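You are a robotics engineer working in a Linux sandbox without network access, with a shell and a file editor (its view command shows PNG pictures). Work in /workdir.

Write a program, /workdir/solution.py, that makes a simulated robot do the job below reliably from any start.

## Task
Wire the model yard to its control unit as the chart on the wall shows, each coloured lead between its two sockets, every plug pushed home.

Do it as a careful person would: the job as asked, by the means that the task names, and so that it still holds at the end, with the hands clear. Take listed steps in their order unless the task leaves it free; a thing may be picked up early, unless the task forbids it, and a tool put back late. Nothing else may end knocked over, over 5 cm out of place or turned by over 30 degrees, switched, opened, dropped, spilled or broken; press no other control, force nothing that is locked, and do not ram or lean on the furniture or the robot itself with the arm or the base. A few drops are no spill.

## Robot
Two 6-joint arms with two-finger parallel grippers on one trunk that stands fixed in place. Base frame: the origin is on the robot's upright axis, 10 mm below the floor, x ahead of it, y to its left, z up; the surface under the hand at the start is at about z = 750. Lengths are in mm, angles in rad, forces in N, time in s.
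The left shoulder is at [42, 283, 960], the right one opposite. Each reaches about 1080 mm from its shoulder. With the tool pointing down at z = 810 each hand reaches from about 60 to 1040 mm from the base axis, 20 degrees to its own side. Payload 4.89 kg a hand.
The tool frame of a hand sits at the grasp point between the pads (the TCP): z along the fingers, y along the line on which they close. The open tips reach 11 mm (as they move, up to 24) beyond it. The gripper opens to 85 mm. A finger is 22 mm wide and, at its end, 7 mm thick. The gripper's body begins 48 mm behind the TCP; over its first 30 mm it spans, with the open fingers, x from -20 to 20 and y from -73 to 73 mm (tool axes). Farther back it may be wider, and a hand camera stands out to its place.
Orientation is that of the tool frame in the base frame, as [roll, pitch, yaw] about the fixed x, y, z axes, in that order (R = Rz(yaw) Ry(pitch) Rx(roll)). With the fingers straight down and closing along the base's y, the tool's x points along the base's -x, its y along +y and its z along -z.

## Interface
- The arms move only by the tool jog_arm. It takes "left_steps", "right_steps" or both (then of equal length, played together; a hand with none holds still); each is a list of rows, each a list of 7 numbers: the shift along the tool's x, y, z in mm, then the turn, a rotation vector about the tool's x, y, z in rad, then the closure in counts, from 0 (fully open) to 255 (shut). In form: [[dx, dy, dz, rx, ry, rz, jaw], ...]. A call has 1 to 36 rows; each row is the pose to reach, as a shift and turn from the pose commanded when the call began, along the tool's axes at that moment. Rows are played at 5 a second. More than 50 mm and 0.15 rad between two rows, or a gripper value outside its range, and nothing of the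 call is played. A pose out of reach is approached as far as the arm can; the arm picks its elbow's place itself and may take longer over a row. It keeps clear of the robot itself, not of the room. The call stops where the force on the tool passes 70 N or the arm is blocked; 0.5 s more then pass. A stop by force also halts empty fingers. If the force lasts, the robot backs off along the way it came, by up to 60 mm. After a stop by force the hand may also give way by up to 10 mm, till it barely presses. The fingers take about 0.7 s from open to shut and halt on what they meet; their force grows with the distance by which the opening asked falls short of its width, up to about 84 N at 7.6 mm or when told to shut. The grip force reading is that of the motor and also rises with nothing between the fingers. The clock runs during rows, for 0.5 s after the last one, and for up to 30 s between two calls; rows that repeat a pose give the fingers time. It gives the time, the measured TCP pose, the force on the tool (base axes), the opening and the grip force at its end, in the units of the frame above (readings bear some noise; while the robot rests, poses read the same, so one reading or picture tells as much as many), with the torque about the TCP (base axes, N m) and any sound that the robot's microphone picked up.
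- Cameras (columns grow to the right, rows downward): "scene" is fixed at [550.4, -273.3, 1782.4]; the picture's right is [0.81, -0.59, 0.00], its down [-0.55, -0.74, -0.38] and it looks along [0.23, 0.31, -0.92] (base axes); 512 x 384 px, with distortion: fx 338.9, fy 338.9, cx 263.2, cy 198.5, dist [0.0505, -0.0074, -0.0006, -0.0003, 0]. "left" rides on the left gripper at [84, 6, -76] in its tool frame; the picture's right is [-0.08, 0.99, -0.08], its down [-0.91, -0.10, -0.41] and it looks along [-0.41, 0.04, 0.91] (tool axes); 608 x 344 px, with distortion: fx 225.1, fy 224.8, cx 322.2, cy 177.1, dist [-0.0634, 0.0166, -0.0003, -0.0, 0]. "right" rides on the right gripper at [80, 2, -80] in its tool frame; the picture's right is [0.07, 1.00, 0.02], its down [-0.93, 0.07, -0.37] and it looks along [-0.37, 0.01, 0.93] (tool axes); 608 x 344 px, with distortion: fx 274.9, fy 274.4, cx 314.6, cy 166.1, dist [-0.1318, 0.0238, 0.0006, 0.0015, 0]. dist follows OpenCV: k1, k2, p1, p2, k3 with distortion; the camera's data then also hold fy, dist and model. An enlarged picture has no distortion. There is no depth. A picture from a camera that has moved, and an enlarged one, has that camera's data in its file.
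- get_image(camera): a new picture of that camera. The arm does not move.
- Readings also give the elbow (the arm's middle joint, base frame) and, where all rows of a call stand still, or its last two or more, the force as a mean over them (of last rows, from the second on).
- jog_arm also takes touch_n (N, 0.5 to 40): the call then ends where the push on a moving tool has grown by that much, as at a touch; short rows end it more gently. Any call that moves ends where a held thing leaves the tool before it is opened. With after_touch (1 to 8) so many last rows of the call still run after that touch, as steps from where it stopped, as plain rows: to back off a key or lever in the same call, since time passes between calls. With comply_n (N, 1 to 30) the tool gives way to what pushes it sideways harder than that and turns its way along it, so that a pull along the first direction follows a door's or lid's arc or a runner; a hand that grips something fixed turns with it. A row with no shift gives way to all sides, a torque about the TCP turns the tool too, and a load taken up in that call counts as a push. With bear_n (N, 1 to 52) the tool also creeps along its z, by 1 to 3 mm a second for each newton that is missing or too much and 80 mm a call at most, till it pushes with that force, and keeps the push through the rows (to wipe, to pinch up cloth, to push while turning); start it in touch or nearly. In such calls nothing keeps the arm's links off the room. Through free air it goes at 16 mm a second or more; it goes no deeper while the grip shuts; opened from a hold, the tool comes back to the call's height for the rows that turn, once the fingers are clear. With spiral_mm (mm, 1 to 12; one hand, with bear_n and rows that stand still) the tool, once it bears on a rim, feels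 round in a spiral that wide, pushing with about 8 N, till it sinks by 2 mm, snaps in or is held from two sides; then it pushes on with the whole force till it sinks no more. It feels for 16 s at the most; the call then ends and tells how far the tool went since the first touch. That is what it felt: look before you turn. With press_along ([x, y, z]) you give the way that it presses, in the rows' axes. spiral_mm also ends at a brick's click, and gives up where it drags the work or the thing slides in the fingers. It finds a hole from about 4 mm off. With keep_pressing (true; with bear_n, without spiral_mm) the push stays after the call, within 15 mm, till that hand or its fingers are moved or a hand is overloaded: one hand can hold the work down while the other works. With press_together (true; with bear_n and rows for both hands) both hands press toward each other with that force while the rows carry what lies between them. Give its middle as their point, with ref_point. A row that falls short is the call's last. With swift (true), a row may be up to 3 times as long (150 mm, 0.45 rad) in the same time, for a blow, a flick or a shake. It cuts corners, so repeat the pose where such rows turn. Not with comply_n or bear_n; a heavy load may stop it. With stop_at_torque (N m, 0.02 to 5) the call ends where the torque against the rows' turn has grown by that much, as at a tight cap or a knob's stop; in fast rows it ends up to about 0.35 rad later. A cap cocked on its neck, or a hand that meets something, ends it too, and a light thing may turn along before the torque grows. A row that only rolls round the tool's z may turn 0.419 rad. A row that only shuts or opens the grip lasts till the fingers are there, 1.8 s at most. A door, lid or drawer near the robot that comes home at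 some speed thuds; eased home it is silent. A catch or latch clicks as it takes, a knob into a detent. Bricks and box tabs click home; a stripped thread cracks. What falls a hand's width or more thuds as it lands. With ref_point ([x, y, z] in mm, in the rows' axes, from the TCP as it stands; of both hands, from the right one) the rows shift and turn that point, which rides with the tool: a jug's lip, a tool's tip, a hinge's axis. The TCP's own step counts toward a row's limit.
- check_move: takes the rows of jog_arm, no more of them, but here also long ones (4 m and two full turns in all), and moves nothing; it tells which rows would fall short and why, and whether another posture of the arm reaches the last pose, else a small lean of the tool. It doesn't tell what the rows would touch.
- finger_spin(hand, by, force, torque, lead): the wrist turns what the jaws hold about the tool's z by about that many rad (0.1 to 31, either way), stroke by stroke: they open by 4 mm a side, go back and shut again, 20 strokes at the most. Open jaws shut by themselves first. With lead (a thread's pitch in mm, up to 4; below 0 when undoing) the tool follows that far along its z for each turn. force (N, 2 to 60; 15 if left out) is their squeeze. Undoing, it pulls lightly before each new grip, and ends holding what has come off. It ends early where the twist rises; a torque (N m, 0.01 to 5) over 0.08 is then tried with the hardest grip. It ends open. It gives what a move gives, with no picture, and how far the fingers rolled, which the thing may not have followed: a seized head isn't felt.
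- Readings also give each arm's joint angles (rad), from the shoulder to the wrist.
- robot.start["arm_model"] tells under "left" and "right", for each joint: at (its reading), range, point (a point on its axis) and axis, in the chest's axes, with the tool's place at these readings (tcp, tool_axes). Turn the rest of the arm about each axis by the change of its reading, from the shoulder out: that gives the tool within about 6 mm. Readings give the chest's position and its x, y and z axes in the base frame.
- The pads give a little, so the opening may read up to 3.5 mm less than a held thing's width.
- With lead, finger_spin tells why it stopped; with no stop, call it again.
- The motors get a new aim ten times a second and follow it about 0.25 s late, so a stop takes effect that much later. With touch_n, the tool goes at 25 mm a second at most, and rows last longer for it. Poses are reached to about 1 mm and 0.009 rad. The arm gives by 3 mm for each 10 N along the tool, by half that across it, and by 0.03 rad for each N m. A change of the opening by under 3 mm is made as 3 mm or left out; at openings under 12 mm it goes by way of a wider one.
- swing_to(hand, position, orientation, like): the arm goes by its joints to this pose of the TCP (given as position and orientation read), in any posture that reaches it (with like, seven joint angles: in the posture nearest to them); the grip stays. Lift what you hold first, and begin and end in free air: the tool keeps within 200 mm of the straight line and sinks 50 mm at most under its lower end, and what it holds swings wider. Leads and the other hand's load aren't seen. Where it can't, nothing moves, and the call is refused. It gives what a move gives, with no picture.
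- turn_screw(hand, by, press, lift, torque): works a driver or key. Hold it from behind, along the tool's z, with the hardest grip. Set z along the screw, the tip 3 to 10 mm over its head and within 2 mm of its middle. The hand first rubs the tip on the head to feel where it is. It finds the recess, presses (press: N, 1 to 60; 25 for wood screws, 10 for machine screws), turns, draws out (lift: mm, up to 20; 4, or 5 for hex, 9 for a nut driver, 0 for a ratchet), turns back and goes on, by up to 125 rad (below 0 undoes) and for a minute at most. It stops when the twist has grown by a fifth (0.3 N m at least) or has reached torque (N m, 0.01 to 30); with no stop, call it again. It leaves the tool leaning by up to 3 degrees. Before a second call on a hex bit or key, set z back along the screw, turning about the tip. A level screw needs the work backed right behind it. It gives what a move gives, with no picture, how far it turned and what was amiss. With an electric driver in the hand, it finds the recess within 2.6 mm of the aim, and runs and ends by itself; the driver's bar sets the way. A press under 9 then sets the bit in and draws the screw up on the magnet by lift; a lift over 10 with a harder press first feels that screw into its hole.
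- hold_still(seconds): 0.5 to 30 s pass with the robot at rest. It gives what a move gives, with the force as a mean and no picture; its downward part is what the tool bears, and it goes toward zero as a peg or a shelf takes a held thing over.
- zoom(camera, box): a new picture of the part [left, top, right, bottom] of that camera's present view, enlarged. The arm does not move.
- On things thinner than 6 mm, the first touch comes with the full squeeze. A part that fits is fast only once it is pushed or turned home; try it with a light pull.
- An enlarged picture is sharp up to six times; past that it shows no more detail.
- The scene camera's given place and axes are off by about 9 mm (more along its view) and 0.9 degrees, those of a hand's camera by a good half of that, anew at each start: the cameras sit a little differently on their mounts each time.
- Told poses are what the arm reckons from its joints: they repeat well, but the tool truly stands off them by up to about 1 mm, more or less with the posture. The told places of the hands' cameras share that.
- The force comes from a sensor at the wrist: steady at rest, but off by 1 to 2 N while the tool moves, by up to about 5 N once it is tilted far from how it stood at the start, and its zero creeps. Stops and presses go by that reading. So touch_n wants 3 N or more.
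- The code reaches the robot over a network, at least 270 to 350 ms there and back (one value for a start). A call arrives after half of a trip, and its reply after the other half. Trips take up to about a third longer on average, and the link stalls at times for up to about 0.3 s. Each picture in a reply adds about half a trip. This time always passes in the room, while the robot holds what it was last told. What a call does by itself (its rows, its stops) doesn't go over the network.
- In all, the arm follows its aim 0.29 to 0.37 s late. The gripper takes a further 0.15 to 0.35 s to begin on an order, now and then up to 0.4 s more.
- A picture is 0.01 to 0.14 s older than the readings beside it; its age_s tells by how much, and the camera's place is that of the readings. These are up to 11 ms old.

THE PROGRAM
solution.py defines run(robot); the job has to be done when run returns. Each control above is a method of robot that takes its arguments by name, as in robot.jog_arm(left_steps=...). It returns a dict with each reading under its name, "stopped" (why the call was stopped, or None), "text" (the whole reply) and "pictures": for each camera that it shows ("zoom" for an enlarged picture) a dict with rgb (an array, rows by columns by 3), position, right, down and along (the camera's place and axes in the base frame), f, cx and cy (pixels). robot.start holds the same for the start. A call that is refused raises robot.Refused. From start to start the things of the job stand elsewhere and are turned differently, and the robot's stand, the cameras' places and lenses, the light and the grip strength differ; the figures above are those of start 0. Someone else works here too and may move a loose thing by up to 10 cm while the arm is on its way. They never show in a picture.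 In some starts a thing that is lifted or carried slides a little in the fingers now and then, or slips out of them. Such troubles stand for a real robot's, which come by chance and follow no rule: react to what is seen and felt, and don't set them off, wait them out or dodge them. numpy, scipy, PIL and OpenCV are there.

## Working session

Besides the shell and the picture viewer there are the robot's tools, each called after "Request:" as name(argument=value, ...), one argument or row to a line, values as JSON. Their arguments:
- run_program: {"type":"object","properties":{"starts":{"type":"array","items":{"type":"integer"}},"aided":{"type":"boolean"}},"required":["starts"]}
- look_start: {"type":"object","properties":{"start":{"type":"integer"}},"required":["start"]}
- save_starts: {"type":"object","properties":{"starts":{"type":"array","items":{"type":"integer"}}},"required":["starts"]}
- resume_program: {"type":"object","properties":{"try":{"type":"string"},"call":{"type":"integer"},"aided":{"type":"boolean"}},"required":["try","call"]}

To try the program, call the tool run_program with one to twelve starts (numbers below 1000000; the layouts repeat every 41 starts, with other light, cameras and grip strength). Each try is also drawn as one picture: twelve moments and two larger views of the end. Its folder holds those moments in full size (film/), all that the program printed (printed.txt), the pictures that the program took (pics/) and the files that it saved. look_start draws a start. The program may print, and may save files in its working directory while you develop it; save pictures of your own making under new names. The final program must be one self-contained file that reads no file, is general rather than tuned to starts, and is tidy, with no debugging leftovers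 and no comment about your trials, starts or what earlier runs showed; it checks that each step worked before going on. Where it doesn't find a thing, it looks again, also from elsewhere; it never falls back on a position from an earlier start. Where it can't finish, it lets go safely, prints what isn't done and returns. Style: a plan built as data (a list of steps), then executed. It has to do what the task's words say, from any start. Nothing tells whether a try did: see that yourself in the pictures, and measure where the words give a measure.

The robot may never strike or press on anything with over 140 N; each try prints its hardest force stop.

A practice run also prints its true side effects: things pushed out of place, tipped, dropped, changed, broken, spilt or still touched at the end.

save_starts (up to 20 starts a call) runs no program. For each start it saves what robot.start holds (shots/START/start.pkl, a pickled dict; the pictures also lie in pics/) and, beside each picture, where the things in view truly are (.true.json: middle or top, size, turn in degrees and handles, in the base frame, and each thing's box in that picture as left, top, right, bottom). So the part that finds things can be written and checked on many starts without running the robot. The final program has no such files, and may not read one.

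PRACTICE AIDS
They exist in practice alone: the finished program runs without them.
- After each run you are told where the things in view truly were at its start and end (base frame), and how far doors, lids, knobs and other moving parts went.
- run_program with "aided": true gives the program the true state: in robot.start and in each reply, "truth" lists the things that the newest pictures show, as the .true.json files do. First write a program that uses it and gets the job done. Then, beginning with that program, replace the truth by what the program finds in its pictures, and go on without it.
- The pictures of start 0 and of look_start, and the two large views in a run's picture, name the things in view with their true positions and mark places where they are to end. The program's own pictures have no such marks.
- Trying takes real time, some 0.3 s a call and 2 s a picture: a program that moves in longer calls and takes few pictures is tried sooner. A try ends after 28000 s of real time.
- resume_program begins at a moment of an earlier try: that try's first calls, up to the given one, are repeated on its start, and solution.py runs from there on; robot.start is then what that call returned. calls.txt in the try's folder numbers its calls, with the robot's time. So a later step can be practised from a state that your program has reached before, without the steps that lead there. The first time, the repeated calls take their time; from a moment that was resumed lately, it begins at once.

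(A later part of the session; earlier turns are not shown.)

```bash
cd /workdir && cat src/b_yard.py src/d_leads.py src/e_chart.py src/z_dev.py
```

```text
# ---------------------------------------------------------------- the sockets

ROW = np.array([6, 5, 4, 2.5, 1.5, 0.5, -0.5, -1.5, -2.5, -4, -5, -6])    # in pitches, from the left
CONTROL, YARD = range(3, 9), (0, 1, 2, 9, 10, 11)


def find_rings(rgb):
    """Middles of the light, elliptic rings with a dark hole."""
    grey = cv2.GaussianBlur(rgb.astype(np.float32).mean(2), (0, 0), 0.7)
    grey = cv2.resize(grey, None, fx=2, fy=2, interpolation=cv2.INTER_CUBIC)
    found = []
    for level in np.geomspace(28, 190, 16):
        outlines, tree = cv2.findContours((grey > level).astype(np.uint8), cv2.RETR_CCOMP, cv2.CHAIN_APPROX_NONE)
        for outline, (_, _, child, parent) in zip(outlines, tree[0] if outlines else []):
            if parent >= 0 or child < 0 or tree[0][child][0] >= 0 or not 24 < len(outline) < 1500:
                continue
            disc, hole = cv2.moments(outline), cv2.moments(outlines[child])
            if not 0.02 * disc["m00"] < hole["m00"] < 0.5 * disc["m00"]:
                continue
            middle = np.array([disc["m10"], disc["m01"]]) / disc["m00"]
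            spread = 4 * np.array([[disc["mu20"], disc["mu11"]], [disc["mu11"], disc["mu02"]]]) / disc["m00"]
            rounded = np.linalg.cholesky(np.linalg.inv(spread))
            uneven = np.linalg.norm((outline[:, 0] - middle) @ rounded, axis=1).std()
            offset = np.linalg.norm((np.array([hole["m10"], hole["m01"]]) / hole["m00"] - middle) @ rounded)
            if uneven < 0.05 and offset < 0.2:
                found.append([*((middle - 0.5) / 2), np.sqrt(disc["m00"] / np.pi) / 2])
    found, rings = np.array(found).reshape(-1, 3), []
    while len(found):
        same = np.linalg.norm(found[:, :2] - found[0, :2], axis=1) < found[0, 2] / 2
        if same.sum() >= 3:
            rings.append(np.median(found[same, :2], 0))
        found = found[~same]
    return np.array(rings).reshape(-1, 2)


def number_rings(views):
    """Which socket each ring in these pictures (from one place) is: {socket: ray}."""
    rings = [(view, find_rings(view.rgb)) for view in views]
    rays = np.vstack([np.zeros((0, 3))] + [view.rays(pixels) for view, pixels in rings if len(pixels)])
    rays = rays[rays[:, 2] < -0.1]
    level = rays[:, :2] / -rays[:, 2:]
    best = {}
    for a, b in permutations(level, 2):
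        if a[1] - b[1] < 0.03 or abs(a[0] - b[0]) > a[1] - b[1]:
            continue
        for first in range(len(ROW) - 3):
            pitch = (a - b) / (ROW[first] - ROW[first + 3])
            off = np.linalg.norm(a + np.outer(ROW - ROW[first], pitch)[:, None] - level, axis=2)
            hits = np.flatnonzero(off.min(1) < 0.17 * np.linalg.norm(pitch))
            if len(hits) > len(best):
                best = {k: rays[off[k].argmin()] for k in hits}
    return best if len(best) >= 8 else {}


@dataclass
class Yard:
    """The row of sockets, and the table in front of it."""
    sockets: np.ndarray

    def __post_init__(self):
        step, self.middle = np.polyfit(ROW, self.sockets, 1)
        self.pitch = np.linalg.norm(step)
        self.yaw = np.arctan2(-step[0], step[1])
        self.inward, self.left = heading(self.yaw), heading(self.yaw + np.pi / 2)
        self.scale = self.pitch / 50.0
        self.table = self.middle[2] - 45.0 * self.scale

    def point(self, out, side, height):
        """The point that far out from the face, to the left of the middle, and over the table."""
        return raised(self.middle - out * self.inward + side * self.left, self.table + height)

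    def out(self, point):
        return (self.middle - point[..., :3]) @ self.inward

    def side(self, point):
        return (point[..., :3] - self.middle) @ self.left


def adjust(sockets, pictures):
    """Fits the sockets and the cameras' mounting errors to the rings in [(hand, shot)]."""
    def unpack(x):
        return x[12:].reshape(-1, 3), dict(zip(HANDS, x[:12].reshape(2, 6) * [1, 1, 1, 1e-3, 1e-3, 1e-3]))

    def misses(x):
        """For each picture: how far (mm) each ring lies from each socket."""
        points, fix = unpack(x)
        for (hand, shot), pixels in zip(pictures, rings):
            view = View(shot, fix[hand])
            yield (view.project(points) - pixels[:, None]) * ((points - view.origin) @ view.axes[:, 2:]) / shot["f"]

    def residuals(x):
        points = unpack(x)[0]
        bends = [np.diff(panel, 2, axis=0).ravel() for panel in np.split(points, [CONTROL.start, CONTROL.stop])]
        return np.concatenate([*(miss[pair].ravel() for miss, pair in zip(misses(x), pairs)),
                               0.02 * x[:12], 0.1 * np.diff(points[:, 2]), *bends])

    rings = [find_rings(shot["rgb"]) for _, shot in pictures]
    fit = np.r_[np.zeros(12), sockets.ravel()]
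    for reach in (24, 10, 3, 1):
        pairs = [np.linalg.norm(miss, axis=2) < reach for miss in misses(fit)]
        fit = least_squares(residuals, fit, loss="soft_l1", f_scale=0.4, max_nfev=40).x
    print('sightings', sum(pair.sum(0) for pair in pairs), [int(p.sum()) for p in pairs])  # dev
    if sum(pair.sum(0) for pair in pairs).reshape(-1, 3).sum(1).min() < 5:
        raise Trouble("the sockets could not be measured")
    return unpack(fit)


# ---------------------------------------------------------------- colours

COLOURS = ("red", "orange", "yellow", "green", "blue", "white")
HUES = np.radians([24, 46, 83, 175, 252])       # of the first five, seen from the table's tint


def tint(rgb):
    """Colour without brightness, as a complex number."""
    r, g, b = np.moveaxis(rgb / (np.linalg.norm(rgb, axis=-1, keepdims=True) + 1e-3), -1, 0)
    return (r - g) / np.sqrt(2) + 1j * (r + g - 2 * b) / np.sqrt(6)


def blur(image, sigma, weight=None):
    """Gaussian mean, of the weighted pixels alone if a weight is given."""
    if np.iscomplexobj(image):
        return blur(image.real, sigma, weight) + 1j * blur(image.imag, sigma, weight)
    if weight is not None:
        mean = (image * weight).sum() / (weight.sum() + 1e-6)
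        return (blur(image * weight, sigma) + 1e-3 * mean) / (blur(weight, sigma) + 1e-3)
    return cv2.GaussianBlur(image.astype(np.float32), (0, 0), sigma)


class Tabletop:
    """A view of the table, with the colour that the bare table has at each pixel."""

    def __init__(self, view, yard):
        self.view, self.rgb = view, blur(view.rgb, 0.7) + 4
        pixels = np.indices(view.size).T
        ground = view.on_plane(pixels, yard.point(0, 0, 0), UP).reshape(*pixels.shape[:2], 3)
        self.seen = (yard.out(ground) > 8) & (yard.out(ground) < 550) & (np.abs(yard.side(ground)) < 560)
        self.seen &= (self.rgb.max(2) > 24) & ~view.hidden
        sample = self.seen if self.seen.any() else ~self.seen
        self.per_mm = view.lens[0, 0] / np.median(np.linalg.norm(ground - view.origin, axis=2)[sample])
        tints = tint(self.rgb)
        self.shift = tints - complex(np.median(tints[sample].real), np.median(tints[sample].imag))
        rim = int(1.5 * self.per_mm) + 1
        bare = self.seen & ~ndimage.binary_dilation(np.abs(blur(self.shift, self.per_mm)) > 0.06, iterations=rim)
        for _ in range(2):
            self.table = np.dstack([blur(self.rgb[..., k], 9 * self.per_mm, bare) for k in range(3)]) + 1e-3
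            bare &= ~ndimage.binary_dilation(blur(self.rgb / self.table, 1.0)[..., 2] > 1.22, iterations=rim)


def ridge(image, width):
    return image > 0.85 * ndimage.maximum_filter(image, int(width) | 1)


class Palette:
    """The colours of the table and of the leads, learnt from one camera's views of all leads."""

    def __init__(self, tops):
        self.table = np.median(np.concatenate([top.table[top.seen] for top in tops]), 0)
        gains, shifts = [], []
        for top in tops:
            gain = top.rgb / top.table
            core = top.seen & ridge(np.linalg.norm((gain - 1) * self.table, axis=2), 7 * top.per_mm)
            gains.append(gain[core])
            shifts.append(top.shift[core])
        gains, shifts = np.concatenate(gains), np.concatenate(shifts)
        white = (gains[:, 2] > 1.3) & (gains[:, 0] > 0.8)
        vivid = ~white & (np.abs(shifts) > 0.17)
        hues = HUES.copy()
        warm = vivid & (np.abs(np.angle(shifts) - HUES[:2].mean()) < 0.5)
        hues[:2] = np.percentile(np.angle(shifts[warm]), [15, 85]) if warm.any() else HUES[:2]
        for _ in range(6):
            nearest = np.cos(np.angle(shifts)[:, None] - hues).argmax(1)
            groups = [vivid & (nearest == k) for k in range(len(HUES))]
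            hues = np.array([np.angle(shifts[own].sum() + np.exp(1j * hue)) for own, hue in zip(groups, HUES)])
        self.leads = []; self.hues = hues; self.counts = [g.sum() for g in (*groups, white)]
        for colour, own in zip(COLOURS, (*groups, white)):
            if own.sum() < 20:
                raise Trouble(f"the {colour} lead was not seen")
            strength = gains[own, 2] if colour == "white" else np.abs(shifts[own])
            self.leads.append(self.table * np.median(gains[own][strength >= np.median(strength)], 0))

    def label(self, top):
        """Each pixel's colour number (or TABLE, or UNSEEN), by unmixing it into table and lead."""
        flat = top.rgb / top.table * self.table
        pull = 0.16 * np.linalg.norm(self.table)
        pixels = np.dstack([flat, np.full(flat.shape[:2], pull)])
        shares, misses = [], []
        for lead in self.leads:
            mix = np.array([[*self.table, pull], [*lead, pull]])
            parts = pixels @ np.linalg.pinv(mix)
            shares.append(parts[..., 1] / np.maximum(parts.sum(2), 0.5))
            misses.append(np.linalg.norm(pixels - parts @ mix, axis=2) + 1e3 * (shares[-1] < 0.1))
        nearest = np.argmin(misses, 0)
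        share = np.take_along_axis(np.array(shares), nearest[None], 0)[0]
        sure = np.clip(share, 0, 1) ** 4
        votes = [blur((nearest == k) * sure, 1.2 * top.per_mm) for k in range(len(COLOURS))]
        labels = np.where(share > 0.48, np.argmax(votes, 0), TABLE)
        for k in range(len(COLOURS)):
            own = (labels == k) & top.seen
            width = max(2, int(round(1.5 * top.per_mm)))
            parts, _ = ndimage.label(ndimage.binary_opening(own, np.ones((width, width))), np.ones((3, 3)))
            labels[own & ((parts == 0) | (np.bincount(parts.ravel())[parts] < 110 * top.per_mm ** 2))] = TABLE
        labels[~top.seen] = UNSEEN
        return labels


# ---------------------------------------------------------------- plugs and cords

PIN, BODY, SLEEVE = 9.5, 26.0, 12.0             # lengths of a plug's parts, at scale 1
GIRTH, DIAGONAL, NECK, CORD = 12.0, 17.0, 7.2, 4.0      # widths of its body (flat, on edge), its sleeve and the cord


@dataclass
class Spot:
    """A place on a lead, and the way the lead runs there (on a plug: toward the pin)."""
    middle: np.ndarray
    yaw: float
    match: float = 0.0                          # how much it looks like a plug
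    room: float = 0.0                           # to spare around the fingers

    def local(self, points):
        return ((points - self.middle) @ turn(self.yaw))[..., :2]


def spot_plugs(own, unsure, scale):
    """Plugs in a map of one colour (1 mm cells, rows away from the yard): [(row, column, turn, match)]."""
    along, across = (a.ravel() for a in np.meshgrid(np.arange(-33, 24, 1.5), np.arange(-12, 13, 1.5)))
    half = np.select([np.abs(along) < BODY / 2, along > 0, along > -BODY / 2 - SLEEVE], [GIRTH, -18, NECK], CORD) / 2
    inside = (np.abs(across) < half - 0.4) * np.where((np.abs(across) > 2) != (along < -BODY / 2 - 4), 1, 0.3)
    outside = (np.abs(across) > half + 2) * (np.abs(np.abs(along) - BODY / 2 - 0.5) > 2) / (4 + np.abs(across))
    weight = inside / inside.sum() - 1.3 * outside / outside.sum()
    inner, outer = (cv2.distanceTransform(m.astype(np.uint8), cv2.DIST_L2, 5) for m in (own, ~own))
    swell = np.clip(np.median(inner[own & ridge(inner, 5)]) - 2.3, -0.5, 1.5)
    image = np.maximum(np.clip(0.5 + (blur(inner - outer, 0.8) - swell) / 3, 0, 1), 0.4 * unsure)

    def match(row, column, yaw):
        offsets = -scale * (along + 1j * across) * np.exp(1j * yaw)
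        return ndimage.map_coordinates(image, [row + offsets.real, column + offsets.imag], order=1) @ weight

    yaws, rough, found = np.arange(40) * np.pi / 20, [], []
    for row, column in 2 * np.argwhere(inner[::2, ::2] - swell > 3.8)[:900]:
        matches = match(row, column, yaws[:, None])
        rough.append((matches.max(), row, column, yaws[matches.argmax()]))
    for first, *start in sorted(rough, reverse=True):
        if first > 0.45 and len(found) < 6 and all(np.hypot(start[0] - f[0], start[1] - f[1]) > 9 for f in found):
            best = minimize(lambda x: -match(*x), start, method="Nelder-Mead", options={
                "initial_simplex": start + np.vstack([np.zeros(3), np.diag([1, 1, 0.08])]), "xatol": 0.02})
            found.append((*best.x, -best.fun))
    return found


def looks_home(view, yard, socket, colour, palette):
    """Whether a plug of this colour is seen reaching right up to the socket's ring."""
    top = yard.sockets[socket] + yard.scale * GIRTH / 2 * UP
    front, body, beside = (np.median(view.sample(grid(top, -yard.inward, outs, yard.left, sides)), (0, 1)) + 4
                           for outs, sides in (((3, 3.5, 4), (-2, 0, 2)), (range(8, 19), (-2, 0, 2)),
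                                               (range(8, 19), (-15, 15))))
    unlike = np.abs(tint(np.array(palette.leads)) - tint(body))
    print('  home?', socket, colour, '%.2f %.2f' % (np.linalg.norm(front - body) / np.linalg.norm(np.maximum(body, palette.table)), np.linalg.norm(beside - body) / np.linalg.norm(body)), unlike.round(2))  # dev
    return (np.linalg.norm(front - body) < 0.3 * np.linalg.norm(np.maximum(body, palette.table))
            and np.linalg.norm(beside - body) > 0.3 * np.linalg.norm(body)
            and unlike[COLOURS.index(colour)] < unlike.min() + 0.08)


class Layout:
    """Where the leads lie on the table: all their points and their loose plugs, by colour."""

    def __init__(self, yard, labelled, seated):
        cells = grid(yard.point(0, 560, 5), -yard.inward, np.arange(550), -yard.left, np.arange(1120))
        masks, found = np.zeros((len(COLOURS), *cells.shape[:2]), bool), [[] for _ in COLOURS]
        block = np.array([[-out, a, b] for out in (0, BODY + 5) for a in (-8, 8) for b in (-8, 8)]) @ turn(yard.yaw).T
        for view, labels in labelled:
            labels = labels.astype(np.int16)
            for socket in seated:
                outline = cv2.convexHull(view.project(yard.sockets[socket] + block).astype(np.int32))
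                cv2.fillConvexPoly(labels, outline, UNSEEN)
            flat = view.labels_at(cells, labels)
            for k in range(len(COLOURS)):
                own = flat == k
                masks[k] |= own
                if own.any():
                    found[k] += spot_plugs(own, ~own & (flat != TABLE), yard.scale)
        self.points = {colour: cells[::2, ::2][mask[::2, ::2]] for colour, mask in zip(COLOURS, masks)}
        self.plugs = {colour: [] for colour in COLOURS}
        for plugs, spots in zip(self.plugs.values(), found):
            for row, column, yaw, match in sorted(spots, key=lambda spot: -spot[3]):
                middle = yard.point(row, 560 - column, yard.scale * GIRTH / 2)
                apart = all(np.any(np.abs(plug.local(middle)) > [26, 9]) for plug in plugs)
                if match > 0.55 and apart and len(plugs) < 2:
                    plugs.append(Spot(middle, yard.yaw + wrap(yaw), match))

    def others(self, colour, among=COLOURS):
        """The points of the other leads."""
        return np.vstack([np.zeros((0, 3))] + [self.points[lead] for lead in set(among) - {colour}])


# ---------------------------------------------------------------- the chart

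INKS = np.array([[0.85, 0.16, 0.14], [0.98, 0.48, 0.1], [0.98, 0.82, 0.12],
                 [0.12, 0.55, 0.25], [0.14, 0.33, 0.85], [1.0, 1.0, 1.0]])      # as COLOURS, on white paper


def lettering(grey, ink):
    """The inked part of a picture, in a form that can be compared by a dot product."""
    if not ink.any():
        raise Trouble("a label could not be read")
    patch = cv2.resize(grey[ndimage.find_objects(ink.astype(int))[0]], (72, 20), interpolation=cv2.INTER_AREA)
    patch = blur(patch, 1.0).ravel()
    return unit(patch - patch.mean())


def read_label(view, yard, socket):
    """The name or digit over a socket."""
    cells = grid(yard.sockets[socket], yard.scale * UP, np.arange(38, 9, -0.2),
                 yard.scale * yard.left, np.arange(25, -25, -0.2))
    if view.labels_at(cells, view.hidden.astype(int)).any():
        raise Trouble("a label was out of sight")
    grey = blur(view.sample(cells).mean(2), 0.8)
    if socket in CONTROL:
        grey = grey[:, 70:180]
    level = np.percentile(grey, [10, 93]).mean()
    parts, count = ndimage.label(grey > level)
    light = parts == 1 + np.argmax(np.bincount(parts.ravel(), minlength=count + 2)[1:])
    if socket in CONTROL:
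        return lettering(grey, light)
    plate = ndimage.binary_erosion(ndimage.binary_fill_holes(light), iterations=3)
    return lettering(-grey, plate & (grey < level))


def chart_rows(view, yard):
    """[(colour of the line, digit, name)] for the rows of the chart."""
    cells = grid(yard.point(-270, 0, 0), UP, np.arange(430, 40, -0.5), yard.left, np.arange(330, -330, -0.5))
    rgb = view.sample(cells)
    grey = blur(rgb.mean(2), 0.8)
    paper = cv2.morphologyEx(blur(rgb, 2.0), cv2.MORPH_CLOSE, np.ones((91, 91))) + 1
    dark = (blur(rgb, 1.5) / paper).max(2) < 0.45
    gaps, _ = ndimage.label(~dark)
    dark |= np.bincount(gaps.ravel())[gaps] < 9000
    blocks = cv2.morphologyEx(dark.astype(np.uint8), cv2.MORPH_OPEN, np.ones((41, 41)))
    parts, _ = ndimage.label(blocks)
    boxes = [(np.array([rows.start + rows.stop, columns.start + columns.stop]) // 2, (rows, columns))
             for rows, columns in ndimage.find_objects(parts)
             if rows.stop - rows.start < 85 and blocks[rows, columns].mean() > 0.85]
    found = []
    for (left, digit), (right, name) in permutations(boxes, 2):
        if abs(left[0] - right[0]) < 22 and 400 < right[1] - left[1] < 700 and grey[name].size > 2 * grey[digit].size:
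            line = tuple((np.linspace(left, right, 100)[22:62] + [12, 0]).round().astype(int).T)
            texts = [grey[box][5:-5, 5:-5] for box in (digit, name)]
            found.append((np.median(rgb[line], 0) / np.median(paper[line], 0),
                          *(lettering(text, text > np.percentile(text, [10, 97]).mean()) for text in texts)))
    return found


def read_chart(view, yard, labels):
    """{colour: its two sockets}."""
    rows = chart_rows(view, yard)
    if len(rows) != len(COLOURS):
        raise Trouble("the chart's rows were not found")
    lines, digits, names = map(np.array, zip(*rows))
    likeness = (1 - np.abs(tint(lines)[:, None] - tint(INKS)),
                digits @ np.array([labels[k] for k in CONTROL]).T, names @ np.array([labels[k] for k in YARD]).T)
    choices = [linear_sum_assignment(-like)[1] for like in likeness]
    if min(like[range(len(rows)), choice].min() for like, choice in zip(likeness, choices)) < 0.6:
        raise Trouble("the chart could not be read")
    return {COLOURS[colour]: tuple(sorted((CONTROL[digit], YARD[name]))) for colour, digit, name in zip(*choices)}


import pickle, time, traceback
DUMP = {}
np.set_printoptions(precision=3, suppress=True, linewidth=200)


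class Spy:
    def __init__(self, robot):
        self._r = robot; self.start = robot.start; self.Refused = robot.Refused; self.calls = []; self.last = robot.start

    def __getattr__(self, name):
        def call(**kw):
            r = getattr(self._r, name)(**kw)
            if 'left_position' in r: self.last = r
            self.calls.append(dict(name=name, kw=kw, reply=dict(r, pictures={n: dict(p, rgb=cv2.imencode('.png', p['rgb'])[1].tobytes()) for n, p in r.get('pictures', {}).items()}), state={k: v for k, v in self.last.items() if k not in ('pictures', 'truth', 'text')}, wall=time.time()))
            return r
        return call


def run(robot):
    spy = Spy(robot); DUMP['spy'] = spy
    try:
        main(spy)
    except Exception:
        print(traceback.format_exc())
    del DUMP['spy']
    DUMP['calls'] = spy.calls; DUMP['start'] = robot.start
    pickle.dump(DUMP, open('dump.pkl', 'wb'))
    open('log.txt', 'w').write('\n'.join(LOG))


LOG = []
def print(*a):
    LOG.append('[%d] ' % len(DUMP['spy'].calls if 'spy' in DUMP else []) + ' '.join(str(x) for x in a))


def tell(yard, p):
    return 'o%.0f s%.0f a%.0f m%.2f' % (yard.out(p.middle), yard.side(p.middle), np.degrees(p.yaw - yard.yaw), p.match)
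```

```bash
cd /workdir && cat t_sv.py x_res.py pv.py lg.py ed.py; python lg.py 019 12 -v | cut -c1-260 | tail -90
```

```text
"t_sv.py run call: layout of the survey that ended at/before this call"
from dev import *
from pv import pal
import re
def survey(name,call,show=True):
    d=load(name); y=S.Yard(d['sockets']); seated={}; k=None
    for l in open(f'runs/{name}/log.txt'):
        m=re.match(r'\[(\d+)\] (.*)',l)
        if not m or int(m[1])>call: continue
        p=re.match(r'plug (\w+) \w+ (\d+)',m[2])
        if p: last=p
        if re.search(r'push \d+ True',l): seated[int(last[2])]=last[1]
        if m[2].startswith('survey'): k=int(m[1]); se=dict(seated)
    ks=[j for j in range(k,0,-1) if d['calls'][j-1]['reply']['pictures']][:4][::-1]
    vs=[view_of(d,j) for j in ks]
    L=S.Layout(y,[(v,pal(d,v.hand).label(S.Tabletop(v,y))) for v in vs],se)
    im=np.zeros((550,1120,3),np.uint8)
    for i,c in enumerate(S.COLOURS):
        for p in L.points[c]: cv2.circle(im,(int(560-y.side(p)),int(y.out(p))),1,PAL[i+2].tolist(),-1)
        for p in L.plugs[c]:
            a,b=p.middle,p.middle+25*S.heading(p.yaw); cv2.arrowedLine(im,(int(560-y.side(a)),int(y.out(a))),(int(560-y.side(b)),int(y.out(b))),(255,0,255),1)
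    cv2.putText(im,f'{name} {k}',(5,540),0,0.8,(255,0,255),2)
    return d,y,L,se,im,vs
def job_of(d,y,se):
    class R: start=d['start']; Refused=KeyError
    j=S.Job(R); j.eyes.yard=y; j.seated=se; j.rig.fix=d['fix']; j.wiring=dict(blue=(1,3),red=(0,4),white=(2,5),yellow=(6,10),green=(7,9),orange=(8,11)); return j
if __name__=='__main__':
    ims=[]; sc=0.6; cols=2
    for a in sys.argv[1:]:
        if 'start' in a: name=a
        elif a.startswith('-s'): sc=float(a[2:])
        elif a.startswith('-c'): cols=int(a[2:])
        else: ims.append(survey(name,int(a))[4])
    mont(ims,'view/s.png',cols,scale=sc)


def main(robot):
    import json, re, glob
    todo = json.load(open('/workdir/resume.json'))
    for name, call, steps in todo:
        d = pickle.load(open(f'/workdir/runs/{name}/dump.pkl', 'rb'))
        st = d['calls'][call - 1]['state']
        if all(np.linalg.norm(np.subtract(st[h + '_position'], robot.start.get(h + '_position', st[h + '_position']))) < 1.5 for h in HANDS) and abs(st['time'] - robot.start['time']) < 8:
            break
    else:
        print('no match', robot.start.keys(), robot.start['time']); return
    now = robot.start if 'left_position' in robot.start else st
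    robot.start = d['start']
    job = Job(robot); rig = job.rig
    rig.reading = now; rig.aim = {h: rig.at(h) for h in HANDS}; rig.fix = d['fix']
    rig.opening = {h: OPEN if rig.width(h) > 60 else SHUT for h in HANDS}
    job.eyes.yard = Yard(d['sockets'])
    for h in HANDS:
        p = Palette.__new__(Palette); p.__dict__ = d['pal' + h]; job.eyes.palettes[h] = p
    for k in ('fix', 'sockets', 'palleft', 'palright'): DUMP[k] = d[k]
    job.wiring = dict(blue=(1, 3), red=(0, 4), white=(2, 5), yellow=(6, 10), green=(7, 9), orange=(8, 11))
    for l in open(f'/workdir/runs/{name}/log.txt'):
        m = re.match(r'\[(\d+)\] (.*)', l)
        if not m or int(m[1]) > call: continue
        p = re.match(r'plug (\w+) \w+ (\d+)', m[2])
        if p: last = p
        if re.search(r'push \d+ True', l): job.seated[int(last[2])] = last[1]
        p = re.match(r'scan (\w+) (\S+) (\S+)', m[2])
        if p: job.last_seen = {p[1]: job.yard.point(float(p[2]), float(p[3]), 5)}
    print('resumed', name, call, job.seated)
    if steps == 'all':
        job.finish()
    else:
        job.execute([(getattr(job, s[0]), *s[1:]) for s in steps])
    print('END', job.rig.reading['time'], len(job.seated), job.inspected, Counter(c['reply'].get('heard') for c in robot.calls))
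"""pv.py run call call ... [-l] : pictures of these calls (and labels)"""
from dev import *
def pal(d,h):
    p=S.Palette.__new__(S.Palette); p.__dict__=d['pal'+h]; return p
if __name__=='__main__':
    ims=[]; lab='-l' in sys.argv; sc=0.7; cols=3
    for a in sys.argv[1:]:
        if 'start' in a: d=load(a); y=S.Yard(d['sockets']); name=a
        elif a.startswith('-s'): sc=float(a[2:])
        elif a.startswith('-c'): cols=int(a[2:])
        elif a!='-l':
            k=int(a)
            while not d['calls'][k-1]['reply']['pictures']: k-=1
            v=view_of(d,k); im=v.rgb[::-1,::-1,::-1].copy(); cv2.putText(im,f'{name[4:]} {k}',(5,335),0,0.7,(255,0,255),2); ims.append(im)
            if lab: ims.append(paint(pal(d,v.hand).label(S.Tabletop(v,y)))[::-1,::-1])
    mont(ims,'view/m.png',cols,scale=sc)
"""lg.py NNN [starts] [-v]: short logs"""
import sys,glob,re
n=sys.argv[1]; v='-v' in sys.argv; ss=[a for a in sys.argv[2:] if a[0]!='-']
for p in sorted(glob.glob(f'/workdir/runs/{n}_start*/log.txt'),key=lambda p:int(re.findall(r'start(\d+)',p)[0])):
    s=re.findall(r'start(\d+)',p)[0]
    if ss and s not in ss: continue
    L=open(p).read().split('\n'); T='\n'.join(L)
    print('#####',s,'shifts',T.count('] shift'),'nudges',T.count('] nudge'),'snaps',[T.count('push %d True'%f) for f in (18,30,45,58,55)],'tries',T.count('push 18'))
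    for l in L:
        if v:
            if not re.search(r'\] (took|survey|sightings|sockets|palette|\{)|home\?|== .*(plug_in|find|meas|read|learn)',l): print(re.sub(r' m0.00|[\'()]','',l)[:170])
        elif re.search(r'\] (\w+: |END|nudge)|^[^\[]|Traceback',l): print(l[:170])
import re
def sub(f,a,b,n=1):
    p='/workdir/src/'+f; s=open(p).read(); assert s.count(a)>=1,('missing',a); assert n==0 or s.count(a)==n,('count',s.count(a),a); open(p,'w').write(s.replace(a,b))
def fn(f,name,new):
    "replace a def (or class) by new text"
    p='/workdir/src/'+f; L=open(p).read().split('\n')
    i=[k for k,l in enumerate(L) if re.match(r'\s*(def|class) %s\b'%name,l)]; assert len(i)==1,(name,i); i=i[0]
    ind=len(L[i])-len(L[i].lstrip()); j=i+1
    while j<len(L) and (not L[j].strip() or len(L[j])-len(L[j].lstrip())>ind): j+=1
    while not L[j-1].strip(): j-=1
    new=new.strip('\n')
    open(p,'w').write('\n'.join(L[:i]+(new.split('\n') if new else [])+L[j+(0 if new else 1):]))
[330] == 665s layout
[336] PLAN [set_aside red, fetch blue, fetch green, fetch white, fetch red, inspect]
[336] == 674s set_aside red blue, green, white
[336] set_aside: the red cord lies free nowhere
[336] == 674s layout
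[342] PLAN [set_aside red, fetch blue, fetch green, fetch white, fetch red, inspect]
[342] == 682s set_aside red blue, green, white
[342] set_aside: the red cord lies free nowhere
[342] == 682s layout
[348] PLAN [set_aside red, fetch blue, fetch green, fetch white, fetch red, inspect]
[348] == 691s set_aside red blue, green, white
[348] set_aside: the red cord lies free nowhere
[348] == 691s layout
[354] PLAN [fetch blue, fetch green, fetch white, fetch red, inspect]
[354] == 700s fetch blue
[357] shift blue left o494 s91 a-124 off 2 -> o180 s210 a0
[373] scan blue 180 210 [o173 s252 a-1 m0.98, 40, o174 s188 a10 m0.98, 29]
[373] plug blue right 3 pitch 0.00
[385]   touch short 6.9 [ 1.   0.5 -1.3]
[386]   push 18 False short 6.7 side 0.3 up -1.2 pitch -0.01 [-12.2  -1.1   1.8] 11.6
[387]   push 30 False short 6.7 side 0.3 up -1.0 pitch -0.03 [-27.4  -5.4   4.8] 11.6
[388]   push 45 False short 6.7 side 0.3 up -1.0 pitch -0.04 [-39.4  -8.4   5.8] 11.6
[389]   push 58 True short -0.7 side -0.2 up -0.8 pitch -0.03 [-36.1  -7.7   8.3] 11.6
[390]   relaxed [-3.  -0.1  1.4] [0.06, 0.17, -0.04]
[397] scan blue 159 241 [o163 s255 a54 m0.98, 50]
[397] plug blue left 1 pitch 0.12
[404]   touch short 6.9 [ 1.5 -0.9 -0.9]
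[405]   push 18 False short 6.2 side -0.1 up -1.0 pitch -0.02 [-12.5   1.    1.3] 11.6
[406]   push 30 False short 4.8 side 0.1 up -0.6 pitch -0.02 [-25.    2.2   3.9] 11.6
[407]   push 45 True short -0.1 side 0.2 up -0.5 pitch -0.03 [-26.    2.3   4.1] 11.6
[408]   relaxed [ 1.2 -0.   0.4] [-0.04, 0.2, -0.2]
[412] == 832s fetch green
[421] shift green left o459 s331 a81 off 3 -> o270 s-60 a-17
[437] scan green 270 -60 [o248 s-15 a-13 m0.95, 43, o273 s-79 a-4 m0.94, 42]
[437] plug green right 7 pitch 0.00
[445]   touch short 7.5 [-1.   0.3 -0.2]
[446]   push 18 False short 6.7 side 0.6 up -0.8 pitch -0.01 [-10.5  -0.9  -0.1] 11.6
[447]   push 30 False short 4.4 side -0.2 up -0.7 pitch -0.02 [-21.4  -2.8   2.4] 11.6
[448]   push 45 True short 0.6 side -0.5 up -0.5 pitch -0.03 [-30.6  -4.2   3.8] 11.6
[449]   relaxed [-0.1  3.1 -3.1] [0.09, 0.24, -0.01]
[455] scan green 239 -78 [o264 s-102 a-109 m0.96, 50]
[455] plug green right 9 pitch 0.00
[466]   touch short 8.3 [ 2.2 -0.9 -0.6]
[467]   push 18 False short 7.4 side 0.2 up -0.8 pitch -0.01 [-12.9  -1.9   1.8] 11.6
[468]   push 30 False short 5.7 side -0.1 up -0.7 pitch -0.02 [-22.   -2.    4.5] 11.6
[469]   push 45 True short 0.6 side 0.2 up -0.5 pitch -0.02 [-26.3  -1.6   6. ] 11.6
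[470]   relaxed [-2.5 -0.9  0.4] [0.07, 0.28, 0.0]
[474] == 966s fetch white
[483] shift white right o402 s-382 a80 off 2 -> o225 s15 a17
[499] scan white 225 15 [o221 s-17 a14 m0.89, 28, o208 s39 a1 m0.88, 32]
[499] plug white right 5 pitch 0.00
[510]   touch short 5.8 [ 2.   0.3 -0.6]
[511]   push 18 False short 5.1 side 0.3 up -0.5 pitch -0.00 [-12.9  -0.3   2.2] 11.6
[512]   push 30 False short 3.0 side -0.2 up -0.8 pitch -0.01 [-21.7  -3.8   5. ] 11.6
[513]   push 45 True short -1.5 side -0.4 up -0.5 pitch -0.02 [-27.7  -4.6   5.2] 11.6
[514]   relaxed [-3.5  1.1  1.6] [0.02, 0.2, 0.03]
[520] scan white 191 38 [o206 s70 a76 m0.88, 17]
[520] plug white left 2 pitch 0.20
[532]   touch short 6.3 [ 2.1 -1.3  0. ]
[533]   push 18 False short 4.8 side -0.1 up -0.5 pitch -0.01 [-12.8   1.    0.7] 11.6
[534]   push 30 False short 2.0 side 0.2 up -0.4 pitch -0.01 [-17.8   1.4   2.3] 11.6
[535]   push 45 False short 1.4 side 0.2 up -0.5 pitch -0.03 [-41.6   2.7   5.8] 11.6
[536]   push 58 True short -1.2 side 0.1 up -0.5 pitch -0.04 [-47.6   2.9   6.8] 11.6
[537]   relaxed [-2.5 -1.5  0.3] [0.08, 0.31, 0.05]
[541] == 1108s fetch red
[547] fetch: the red cord lies free nowhere
[547] == 1115s layout
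[553] PLAN [fetch red, inspect]
[553] == 1123s fetch red
[553] fetch: the red cord lies free nowhere
[553] == 1123s layout
[559] PLAN [fetch red, inspect]
[559] == 1131s fetch red
[559] fetch: the red cord lies free nowhere
[559] == 1131s layout
[565] PLAN [fetch red, inspect]
[565] == 1139s fetch red
[565] fetch: the red cord lies free nowhere
[565] == 1139s layout
[571] PLAN [fetch red, inspect]
[571] == 1147s fetch red
[571] fetch: the red cord lies free nowhere
[571] == 1147s layout
[577] PLAN [fetch red, inspect]
[577] == 1155s fetch red
[577] fetch: the red cord lies free nowhere
[577] == 1155s inspect
[587] == 1177s withdraw
[588] Not done: these leads are not plugged in at both ends: red
[588] END 1181.0 10 True Counter{None: 578, snap: 10}
```

```bash
cd /workdir && python lg.py 019 12 -v | cut -c1-200 | grep -v -E "push|touch short|relaxed" | head -70; python t_sv.py 019_start12 210 260 324 577 -s0.6 -c2; python pv.py 019_start12 227 240 253 -l -c2 -s0.9
```

```text
##### 12 shifts 10 nudges 2 snaps [0, 0, 7, 3, 0] tries 10
[0] PLAN [find_yard, measure_sockets, read_chart, learn_colours]
[54] == 96s layout
[60] PLAN [set_aside blue, set_aside white, fetch orange, set_aside yellow, set_aside green, fetch red, fetch yellow, fetch blue, fetch white, fetch green, inspect]
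[60] == 104s set_aside blue orange, red, yellow
[63] shift blue right o209 s-154 a-145 off 76 -> o285 s-15 a-17
[73] == 140s set_aside white orange, red, yellow, blue
[82] shift white right o239 s-262 a75 off 3 -> o225 s-375 a0
[96] == 188s fetch orange
[105] shift orange right o276 s-82 a66 off 5 -> o195 s-210 a0
[121] scan orange 195 -210 [o183 s-240 a6 m0.96, 50, o199 s-164 a-3 m0.94, 50]
[121] plug orange right 11 pitch 0.00
[139] scan orange 183 -174 [o189 s-157 a72 m0.96, 50]
[139] plug orange right 8 pitch 0.00
[158] == 316s set_aside yellow orange, red
[167] shift yellow right o186 s108 a149 off 65 -> o300 s-120 a0
[180] == 366s set_aside green orange, red, yellow, blue, white
[189] shift green left o365 s243 a98 off 3 -> o285 s330 a0
[203] == 414s fetch red
[212] shift red right o154 s26 a60 off 32 -> o195 s180 a0
[227] scan red 195 180 [o200 s176 a-1 m0.80, -7, o185 s192 a4 m0.69, -7]
[227] nudge red left o288 s178 a0 [-17.5   -30.311   0.   ]
[240] scan red 210 142 [o211 s153 a5 m0.83, -5, o199 s175 a19 m0.76, -3]
[240] nudge red left o261 s149 a10 [-17.5   -30.311   0.   ]
[253] scan red 221 119 [o224 s115 a1 m0.72, -6, o207 s128 a15 m0.65, -7]
[253] plug_in: no red plug lies free
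[253] == 514s layout
[259] PLAN [fetch yellow, fetch red, fetch blue, fetch green, fetch white, inspect]
[259] == 522s fetch yellow
[262] shift yellow right o503 s-151 a136 off 14 -> o285 s-120 a0
[278] scan yellow 285 -120 [o262 s-145 a-3 m0.97, 13, o297 s-113 a-15 m0.96, 9]
[278] plug yellow right 10 pitch 0.00
[296] scan yellow 217 -147 [o268 s-106 a105 m0.97, 50]
[298] scan yellow 268 -106 [o268 s-106 a105 m0.96, 50]
[298] plug yellow right 6 pitch 0.00
[318] == 649s fetch red
[324] fetch: the red cord lies free nowhere
[324] == 657s layout
[330] PLAN [fetch red, fetch blue, fetch green, fetch white, inspect]
[330] == 665s fetch red
[330] fetch: the red cord lies free nowhere
[330] == 665s layout
[336] PLAN [set_aside red, fetch blue, fetch green, fetch white, fetch red, inspect]
[336] == 674s set_aside red blue, green, white
[336] set_aside: the red cord lies free nowhere
[336] == 674s layout
[342] PLAN [set_aside red, fetch blue, fetch green, fetch white, fetch red, inspect]
[342] == 682s set_aside red blue, green, white
[342] set_aside: the red cord lies free nowhere
[342] == 682s layout
[348] PLAN [set_aside red, fetch blue, fetch green, fetch white, fetch red, inspect]
[348] == 691s set_aside red blue, green, white
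[348] set_aside: the red cord lies free nowhere
[348] == 691s layout
[354] PLAN [fetch blue, fetch green, fetch white, fetch red, inspect]
[354] == 700s fetch blue
[357] shift blue left o494 s91 a-124 off 2 -> o180 s210 a0
[373] scan blue 180 210 [o173 s252 a-1 m0.98, 40, o174 s188 a10 m0.98, 29]
[373] plug blue right 3 pitch 0.00
[397] scan blue 159 241 [o163 s255 a54 m0.98, 50]
[397] plug blue left 1 pitch 0.12
[412] == 832s fetch green
[421] shift green left o459 s331 a81 off 3 -> o270 s-60 a-17
[437] scan green 270 -60 [o248 s-15 a-13 m0.95, 43, o273 s-79 a-4 m0.94, 42]
[437] plug green right 7 pitch 0.00
[455] scan green 239 -78 [o264 s-102 a-109 m0.96, 50]
[455] plug green right 9 pitch 0.00
[474] == 966s fetch white
[483] shift white right o402 s-382 a80 off 2 -> o225 s15 a17
[499] scan white 225 15 [o221 s-17 a14 m0.89, 28, o208 s39 a1 m0.88, 32]
```

View /workdir/view/s.png

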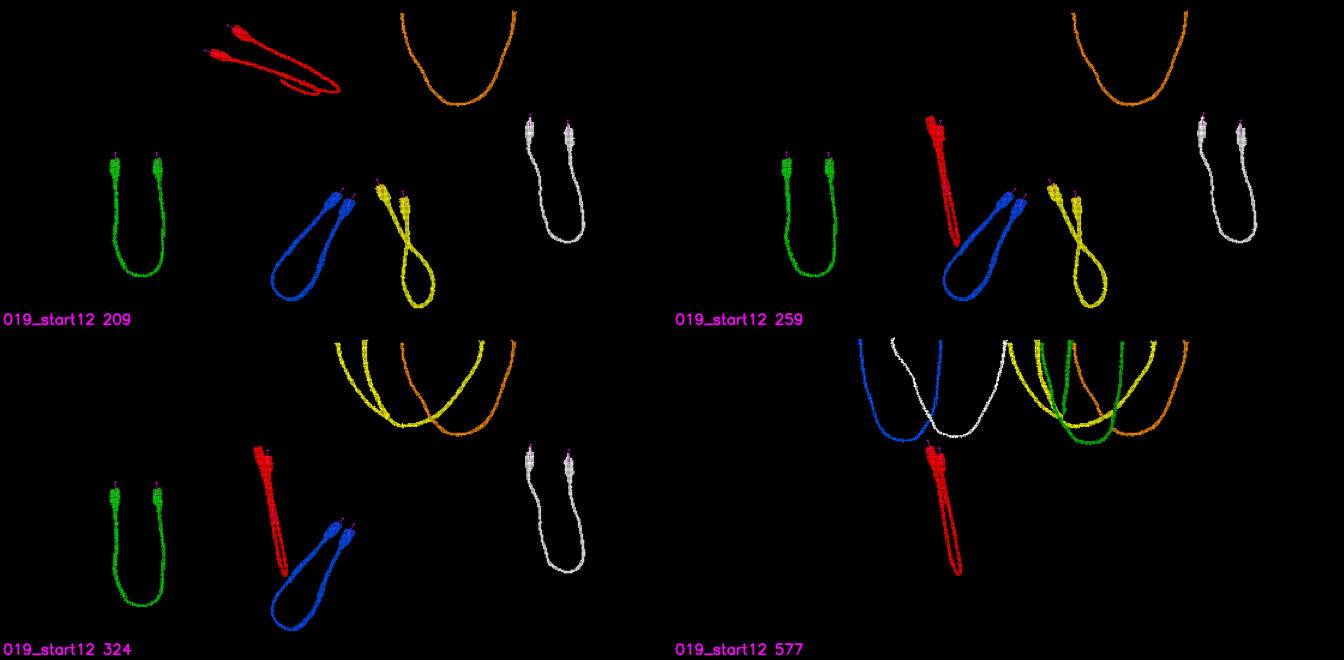

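View /workdir/view/m.png

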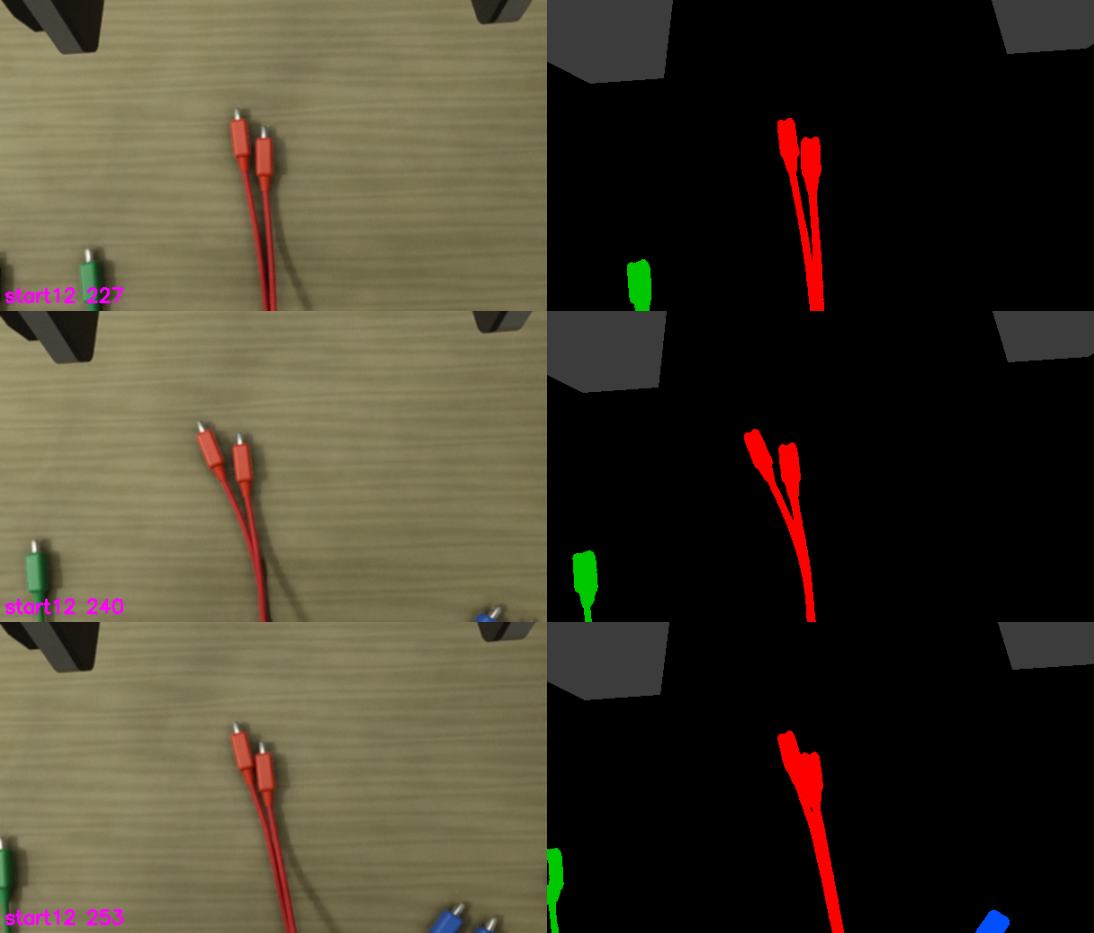

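```bash
cd /workdir && python lg.py 019; grep -h "] shift" runs/01[79]_start*/log.txt | awk '{for(i=1;i<=NF;i++) if($i=="off") print $(i+1)}' | sort -n | uniq -c | awk '{printf "%s:%s ", $2,$1}'; echo; grep "] shift" runs/01[79]_start*/log.txt | awk '{for(i=1;i<=NF;i++) if($i=="off" && $(i+1)>17) print}' | sed 's/ m0.00//g; s/runs\///; s/\/log.txt//'
```

```text
##### 12 shifts 10 nudges 2 snaps [0, 0, 7, 3, 0] tries 10
[227] nudge red left o288 s178 a0 m0.00 [-17.5   -30.311   0.   ]
[240] nudge red left o261 s149 a10 m0.00 [-17.5   -30.311   0.   ]
[253] plug_in: no red plug lies free
[324] fetch: the red cord lies free nowhere
[330] fetch: the red cord lies free nowhere
[336] set_aside: the red cord lies free nowhere
[342] set_aside: the red cord lies free nowhere
[348] set_aside: the red cord lies free nowhere
[547] fetch: the red cord lies free nowhere
[553] fetch: the red cord lies free nowhere
[559] fetch: the red cord lies free nowhere
[565] fetch: the red cord lies free nowhere
[571] fetch: the red cord lies free nowhere
[577] fetch: the red cord lies free nowhere
[588] END 1181.0 10 True Counter({None: 578, 'snap': 10})
##### 13 shifts 11 nudges 0 snaps [0, 5, 8, 0, 0] tries 13
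[157] plug_in: no red plug lies free
[590] END 1240.8 12 True Counter({None: 576, 'snap': 13, 'pop': 1})
##### 14 shifts 10 nudges 0 snaps [0, 0, 8, 4, 0] tries 12
[517] END 1033.4 12 True Counter({None: 505, 'snap': 12})
##### 15 shifts 8 nudges 1 snaps [5, 7, 0, 0, 0] tries 13
[445] nudge green right o198 s-73 a-63 m0.00 [-35.   0.   0.]
[494] END 987.2 12 True Counter({None: 482, 'snap': 12})
##### 16 shifts 10 nudges 0 snaps [8, 4, 0, 0, 0] tries 12
[502] END 1028.9 12 True Counter({None: 490, 'snap': 12})
##### 17 shifts 10 nudges 0 snaps [0, 4, 8, 0, 0] tries 13
[460] plug_in: the fingers came down on something
[547] END 1152.9 12 True Counter({None: 535, 'snap': 12})
##### 18 shifts 8 nudges 0 snaps [2, 10, 0, 0, 0] tries 13
[502] END 1038.4 12 True Counter({None: 490, 'snap': 12})
##### 19 shifts 10 nudges 0 snaps [12, 0, 0, 0, 0] tries 12
[501] END 1023.2 12 True Counter({None: 489, 'snap': 12})
##### 20 shifts 9 nudges 0 snaps [0, 0, 11, 1, 0] tries 15
[554] END 1104.5 12 True Counter({None: 542, 'snap': 12})
##### 21 shifts 11 nudges 1 snaps [5, 7, 0, 0, 0] tries 12
[106] fetch: the orange cord cannot be gripped where it was seen
[134] plug_in: no orange plug lies free
[162] plug_in: no orange plug lies free
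[503] plug_in: the fingers came down on something
[550] plug_in: the fingers shut on 3.2 mm
[564] nudge orange right o107 s-254 a24 m0.00 [-60.   0.   0.]
[606] END 1201.8 12 True Counter({None: 594, 'snap': 12})
##### 22 shifts 7 nudges 0 snaps [4, 8, 0, 0, 0] tries 12
[466] END 968.3 12 True Counter({None: 454, 'snap': 12})
##### 23 shifts 10 nudges 0 snaps [0, 11, 1, 0, 0] tries 12
[494] END 1039.7 12 True Counter({None: 482, 'snap': 12})
1:7 2:38 3:54 4:30 5:22 6:10 8:4 9:2 10:1 12:4 14:4 15:1 16:2 17:1 19:1 20:1 28:1 32:1 65:1 76:1 78:1 103:1 190:1 225:1 240:1 262:1 302:1 314:1 329:1 462:1 541:1 561:1 606:1 650:1 656:1 677:1 729:1 730:1 755:1 788:1 
017_start1:[63] shift white right o123 s-276 a-151 off 462 -> o180 s-375 a0
017_start1:[429] shift white right o395 s-416 a-137 off 78 -> o240 s45 a0
017_start10:[487] shift white right o335 s-160 a173 off 561 -> o300 s120 a0
017_start2:[63] shift orange right o182 s-132 a-162 off 262 -> o285 s-15 a0
017_start2:[82] shift yellow right o218 s123 a109 off 28 -> o285 s75 a-17
017_start2:[126] shift red left o313 s144 a82 off 190 -> o150 s225 a0
017_start2:[202] shift white right o243 s-254 a153 off 650 -> o225 s-390 a0
017_start2:[415] shift white right o337 s-387 a178 off 788 -> o240 s45 a0
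017_start2:[470] shift white left o296 s86 a174 off 314 -> o240 s45 a0
017_start3:[189] shift white right o247 s-291 a176 off 677 -> o225 s-390 a0
017_start3:[383] shift white right o334 s-364 a-168 off 755 -> o225 s60 a0
017_start4:[107] shift red right o235 s94 a-149 off 225 -> o195 s180 a0
017_start4:[200] shift white right o241 s-225 a182 off 606 -> o240 s-375 a0
017_start4:[408] shift white right o298 s-351 a193 off 730 -> o240 s60 a0
017_start48:[86] shift white right o211 s-331 a-165 off 329 -> o210 s-375 a0
017_start48:[160] shift yellow right o171 s-38 a-146 off 103 -> o300 s-165 a0
017_start49:[107] shift red right o140 s160 a163 off 240 -> o195 s180 a0
017_start49:[266] shift white right o211 s-209 a-178 off 541 -> o300 s-330 a0
017_start49:[407] shift white right o371 s-316 a-167 off 656 -> o240 s45 a0
017_start5:[466] shift white right o360 s-335 a168 off 729 -> o210 s75 a0
017_start6:[83] shift red left o104 s228 a148 off 302 -> o195 s210 a0
019_start12:[63] shift blue right o209 s-154 a-145 off 76 -> o285 s-15 a-17
019_start12:[167] shift yellow right o186 s108 a149 off 65 -> o300 s-120 a0
019_start12:[212] shift red right o154 s26 a60 off 32 -> o195 s180 a0
019_start21:[115] shift orange right o276 s-302 a-127 off 20 -> o195 s-195 a0
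019_start23:[63] shift yellow right o256 s71 a121 off 19 -> o300 s-240 a0
```

```bash
cd /workdir && python lg.py 019 21 -v | cut -c1-200 | grep -v -E "push|touch short|relaxed" | head -32; python lg.py 019 13 -v | cut -c1-200 | grep -v -E "push|touch short|relaxed" | head -22; python pv.py 019_start21 106 134 503 019_start13 157 019_start17 455 019_start21 550 -c3 -s0.7
```

```text
##### 21 shifts 11 nudges 1 snaps [5, 7, 0, 0, 0] tries 12
[0] PLAN [find_yard, measure_sockets, read_chart, learn_colours]
[54] == 91s layout
[60] PLAN [set_aside blue, set_aside white, fetch orange, set_aside yellow, set_aside green, fetch red, fetch yellow, fetch blue, fetch green, fetch white, inspect]
[60] == 99s set_aside blue orange, red, yellow
[63] shift blue right o281 s-85 a95 off 12 -> o300 s75 a17
[75] == 138s set_aside white orange, red, yellow, blue, green
[84] shift white right o325 s-262 a98 off 14 -> o210 s-375 a0
[97] == 184s fetch orange
[106] fetch: the orange cord cannot be gripped where it was seen
[106] == 200s layout
[112] PLAN [fetch orange, set_aside yellow, set_aside green, fetch red, fetch blue, fetch yellow, fetch green, fetch white, inspect]
[112] == 209s fetch orange
[115] shift orange right o276 s-302 a-127 off 20 -> o195 s-195 a0
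[130] scan orange 195 -195 [o191 s-200 a-1 m0.71, -7, o197 s-187 a2 m0.61, -7]
[132] scan orange 194 -194 [o192 s-200 a-1 m0.71, -7, o197 s-188 a2 m0.62, -7]
[134] scan orange 195 -194 [o192 s-200 a-1 m0.70, -7, o196 s-188 a0 m0.62, -7]
[134] plug_in: no orange plug lies free
[134] == 254s layout
[140] PLAN [fetch orange, set_aside yellow, set_aside green, fetch red, fetch blue, fetch yellow, fetch green, fetch white, inspect]
[140] == 262s fetch orange
[143] shift orange right o376 s-191 a180 off 12 -> o195 s-195 a0
[158] scan orange 195 -195 [o179 s-201 a1 m0.77, -1, o284 s-192 a179 m0.61, 50]
[160] scan orange 232 -197 [o179 s-201 a-0 m0.68, 0, o298 s-192 a1 m0.64, 50]
[162] scan orange 238 -197 [o179 s-201 a-0 m0.67, -2, o298 s-192 a1 m0.66, 50]
[162] plug_in: no orange plug lies free
[162] == 306s layout
[168] PLAN [set_aside yellow, set_aside green, fetch red, fetch blue, set_aside orange, fetch yellow, fetch green, fetch white, fetch orange, inspect]
[168] == 315s set_aside yellow red, blue
[171] shift yellow right o241 s-18 a100 off 9 -> o255 s-90 a0
[184] == 354s set_aside green red, blue, yellow
[193] shift green left o356 s219 a94 off 2 -> o285 s330 a0
##### 13 shifts 11 nudges 0 snaps [0, 5, 8, 0, 0] tries 13
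[0] PLAN [find_yard, measure_sockets, read_chart, learn_colours]
[54] == 95s layout
[60] PLAN [set_aside yellow, set_aside green, fetch red, set_aside white, fetch orange, set_aside blue, fetch yellow, fetch blue, fetch white, fetch green, inspect]
[60] == 104s set_aside yellow red, orange
[63] shift yellow left o284 s29 a70 off 5 -> o285 s60 a17
[77] == 144s set_aside green red, orange, yellow, blue, white
[86] shift green left o285 s216 a171 off 8 -> o210 s375 a0
[99] == 189s fetch red
[108] shift red left o101 s214 a162 off 2 -> o195 s180 a0
[120] scan red 195 180 [o112 s158 a17 m0.82, 50]
[122] scan red 112 158 [o111 s158 a16 m0.92, 50]
[122] plug red left 4 pitch 0.00
[136] scan red 102 151 []
[157] plug_in: no red plug lies free
[157] == 320s layout
[163] PLAN [set_aside white, fetch orange, fetch red, set_aside blue, fetch yellow, fetch blue, fetch white, fetch green, inspect]
[163] == 327s set_aside white orange, red, yellow, blue
[166] shift white right o215 s-271 a87 off 4 -> o195 s-375 a0
[178] == 365s fetch orange
[187] shift orange right o267 s-110 a88 off 5 -> o195 s-210 a0
[201] scan orange 195 -210 [o190 s-174 a-4 m0.96, 26, o194 s-225 a14 m0.95, 23]
```

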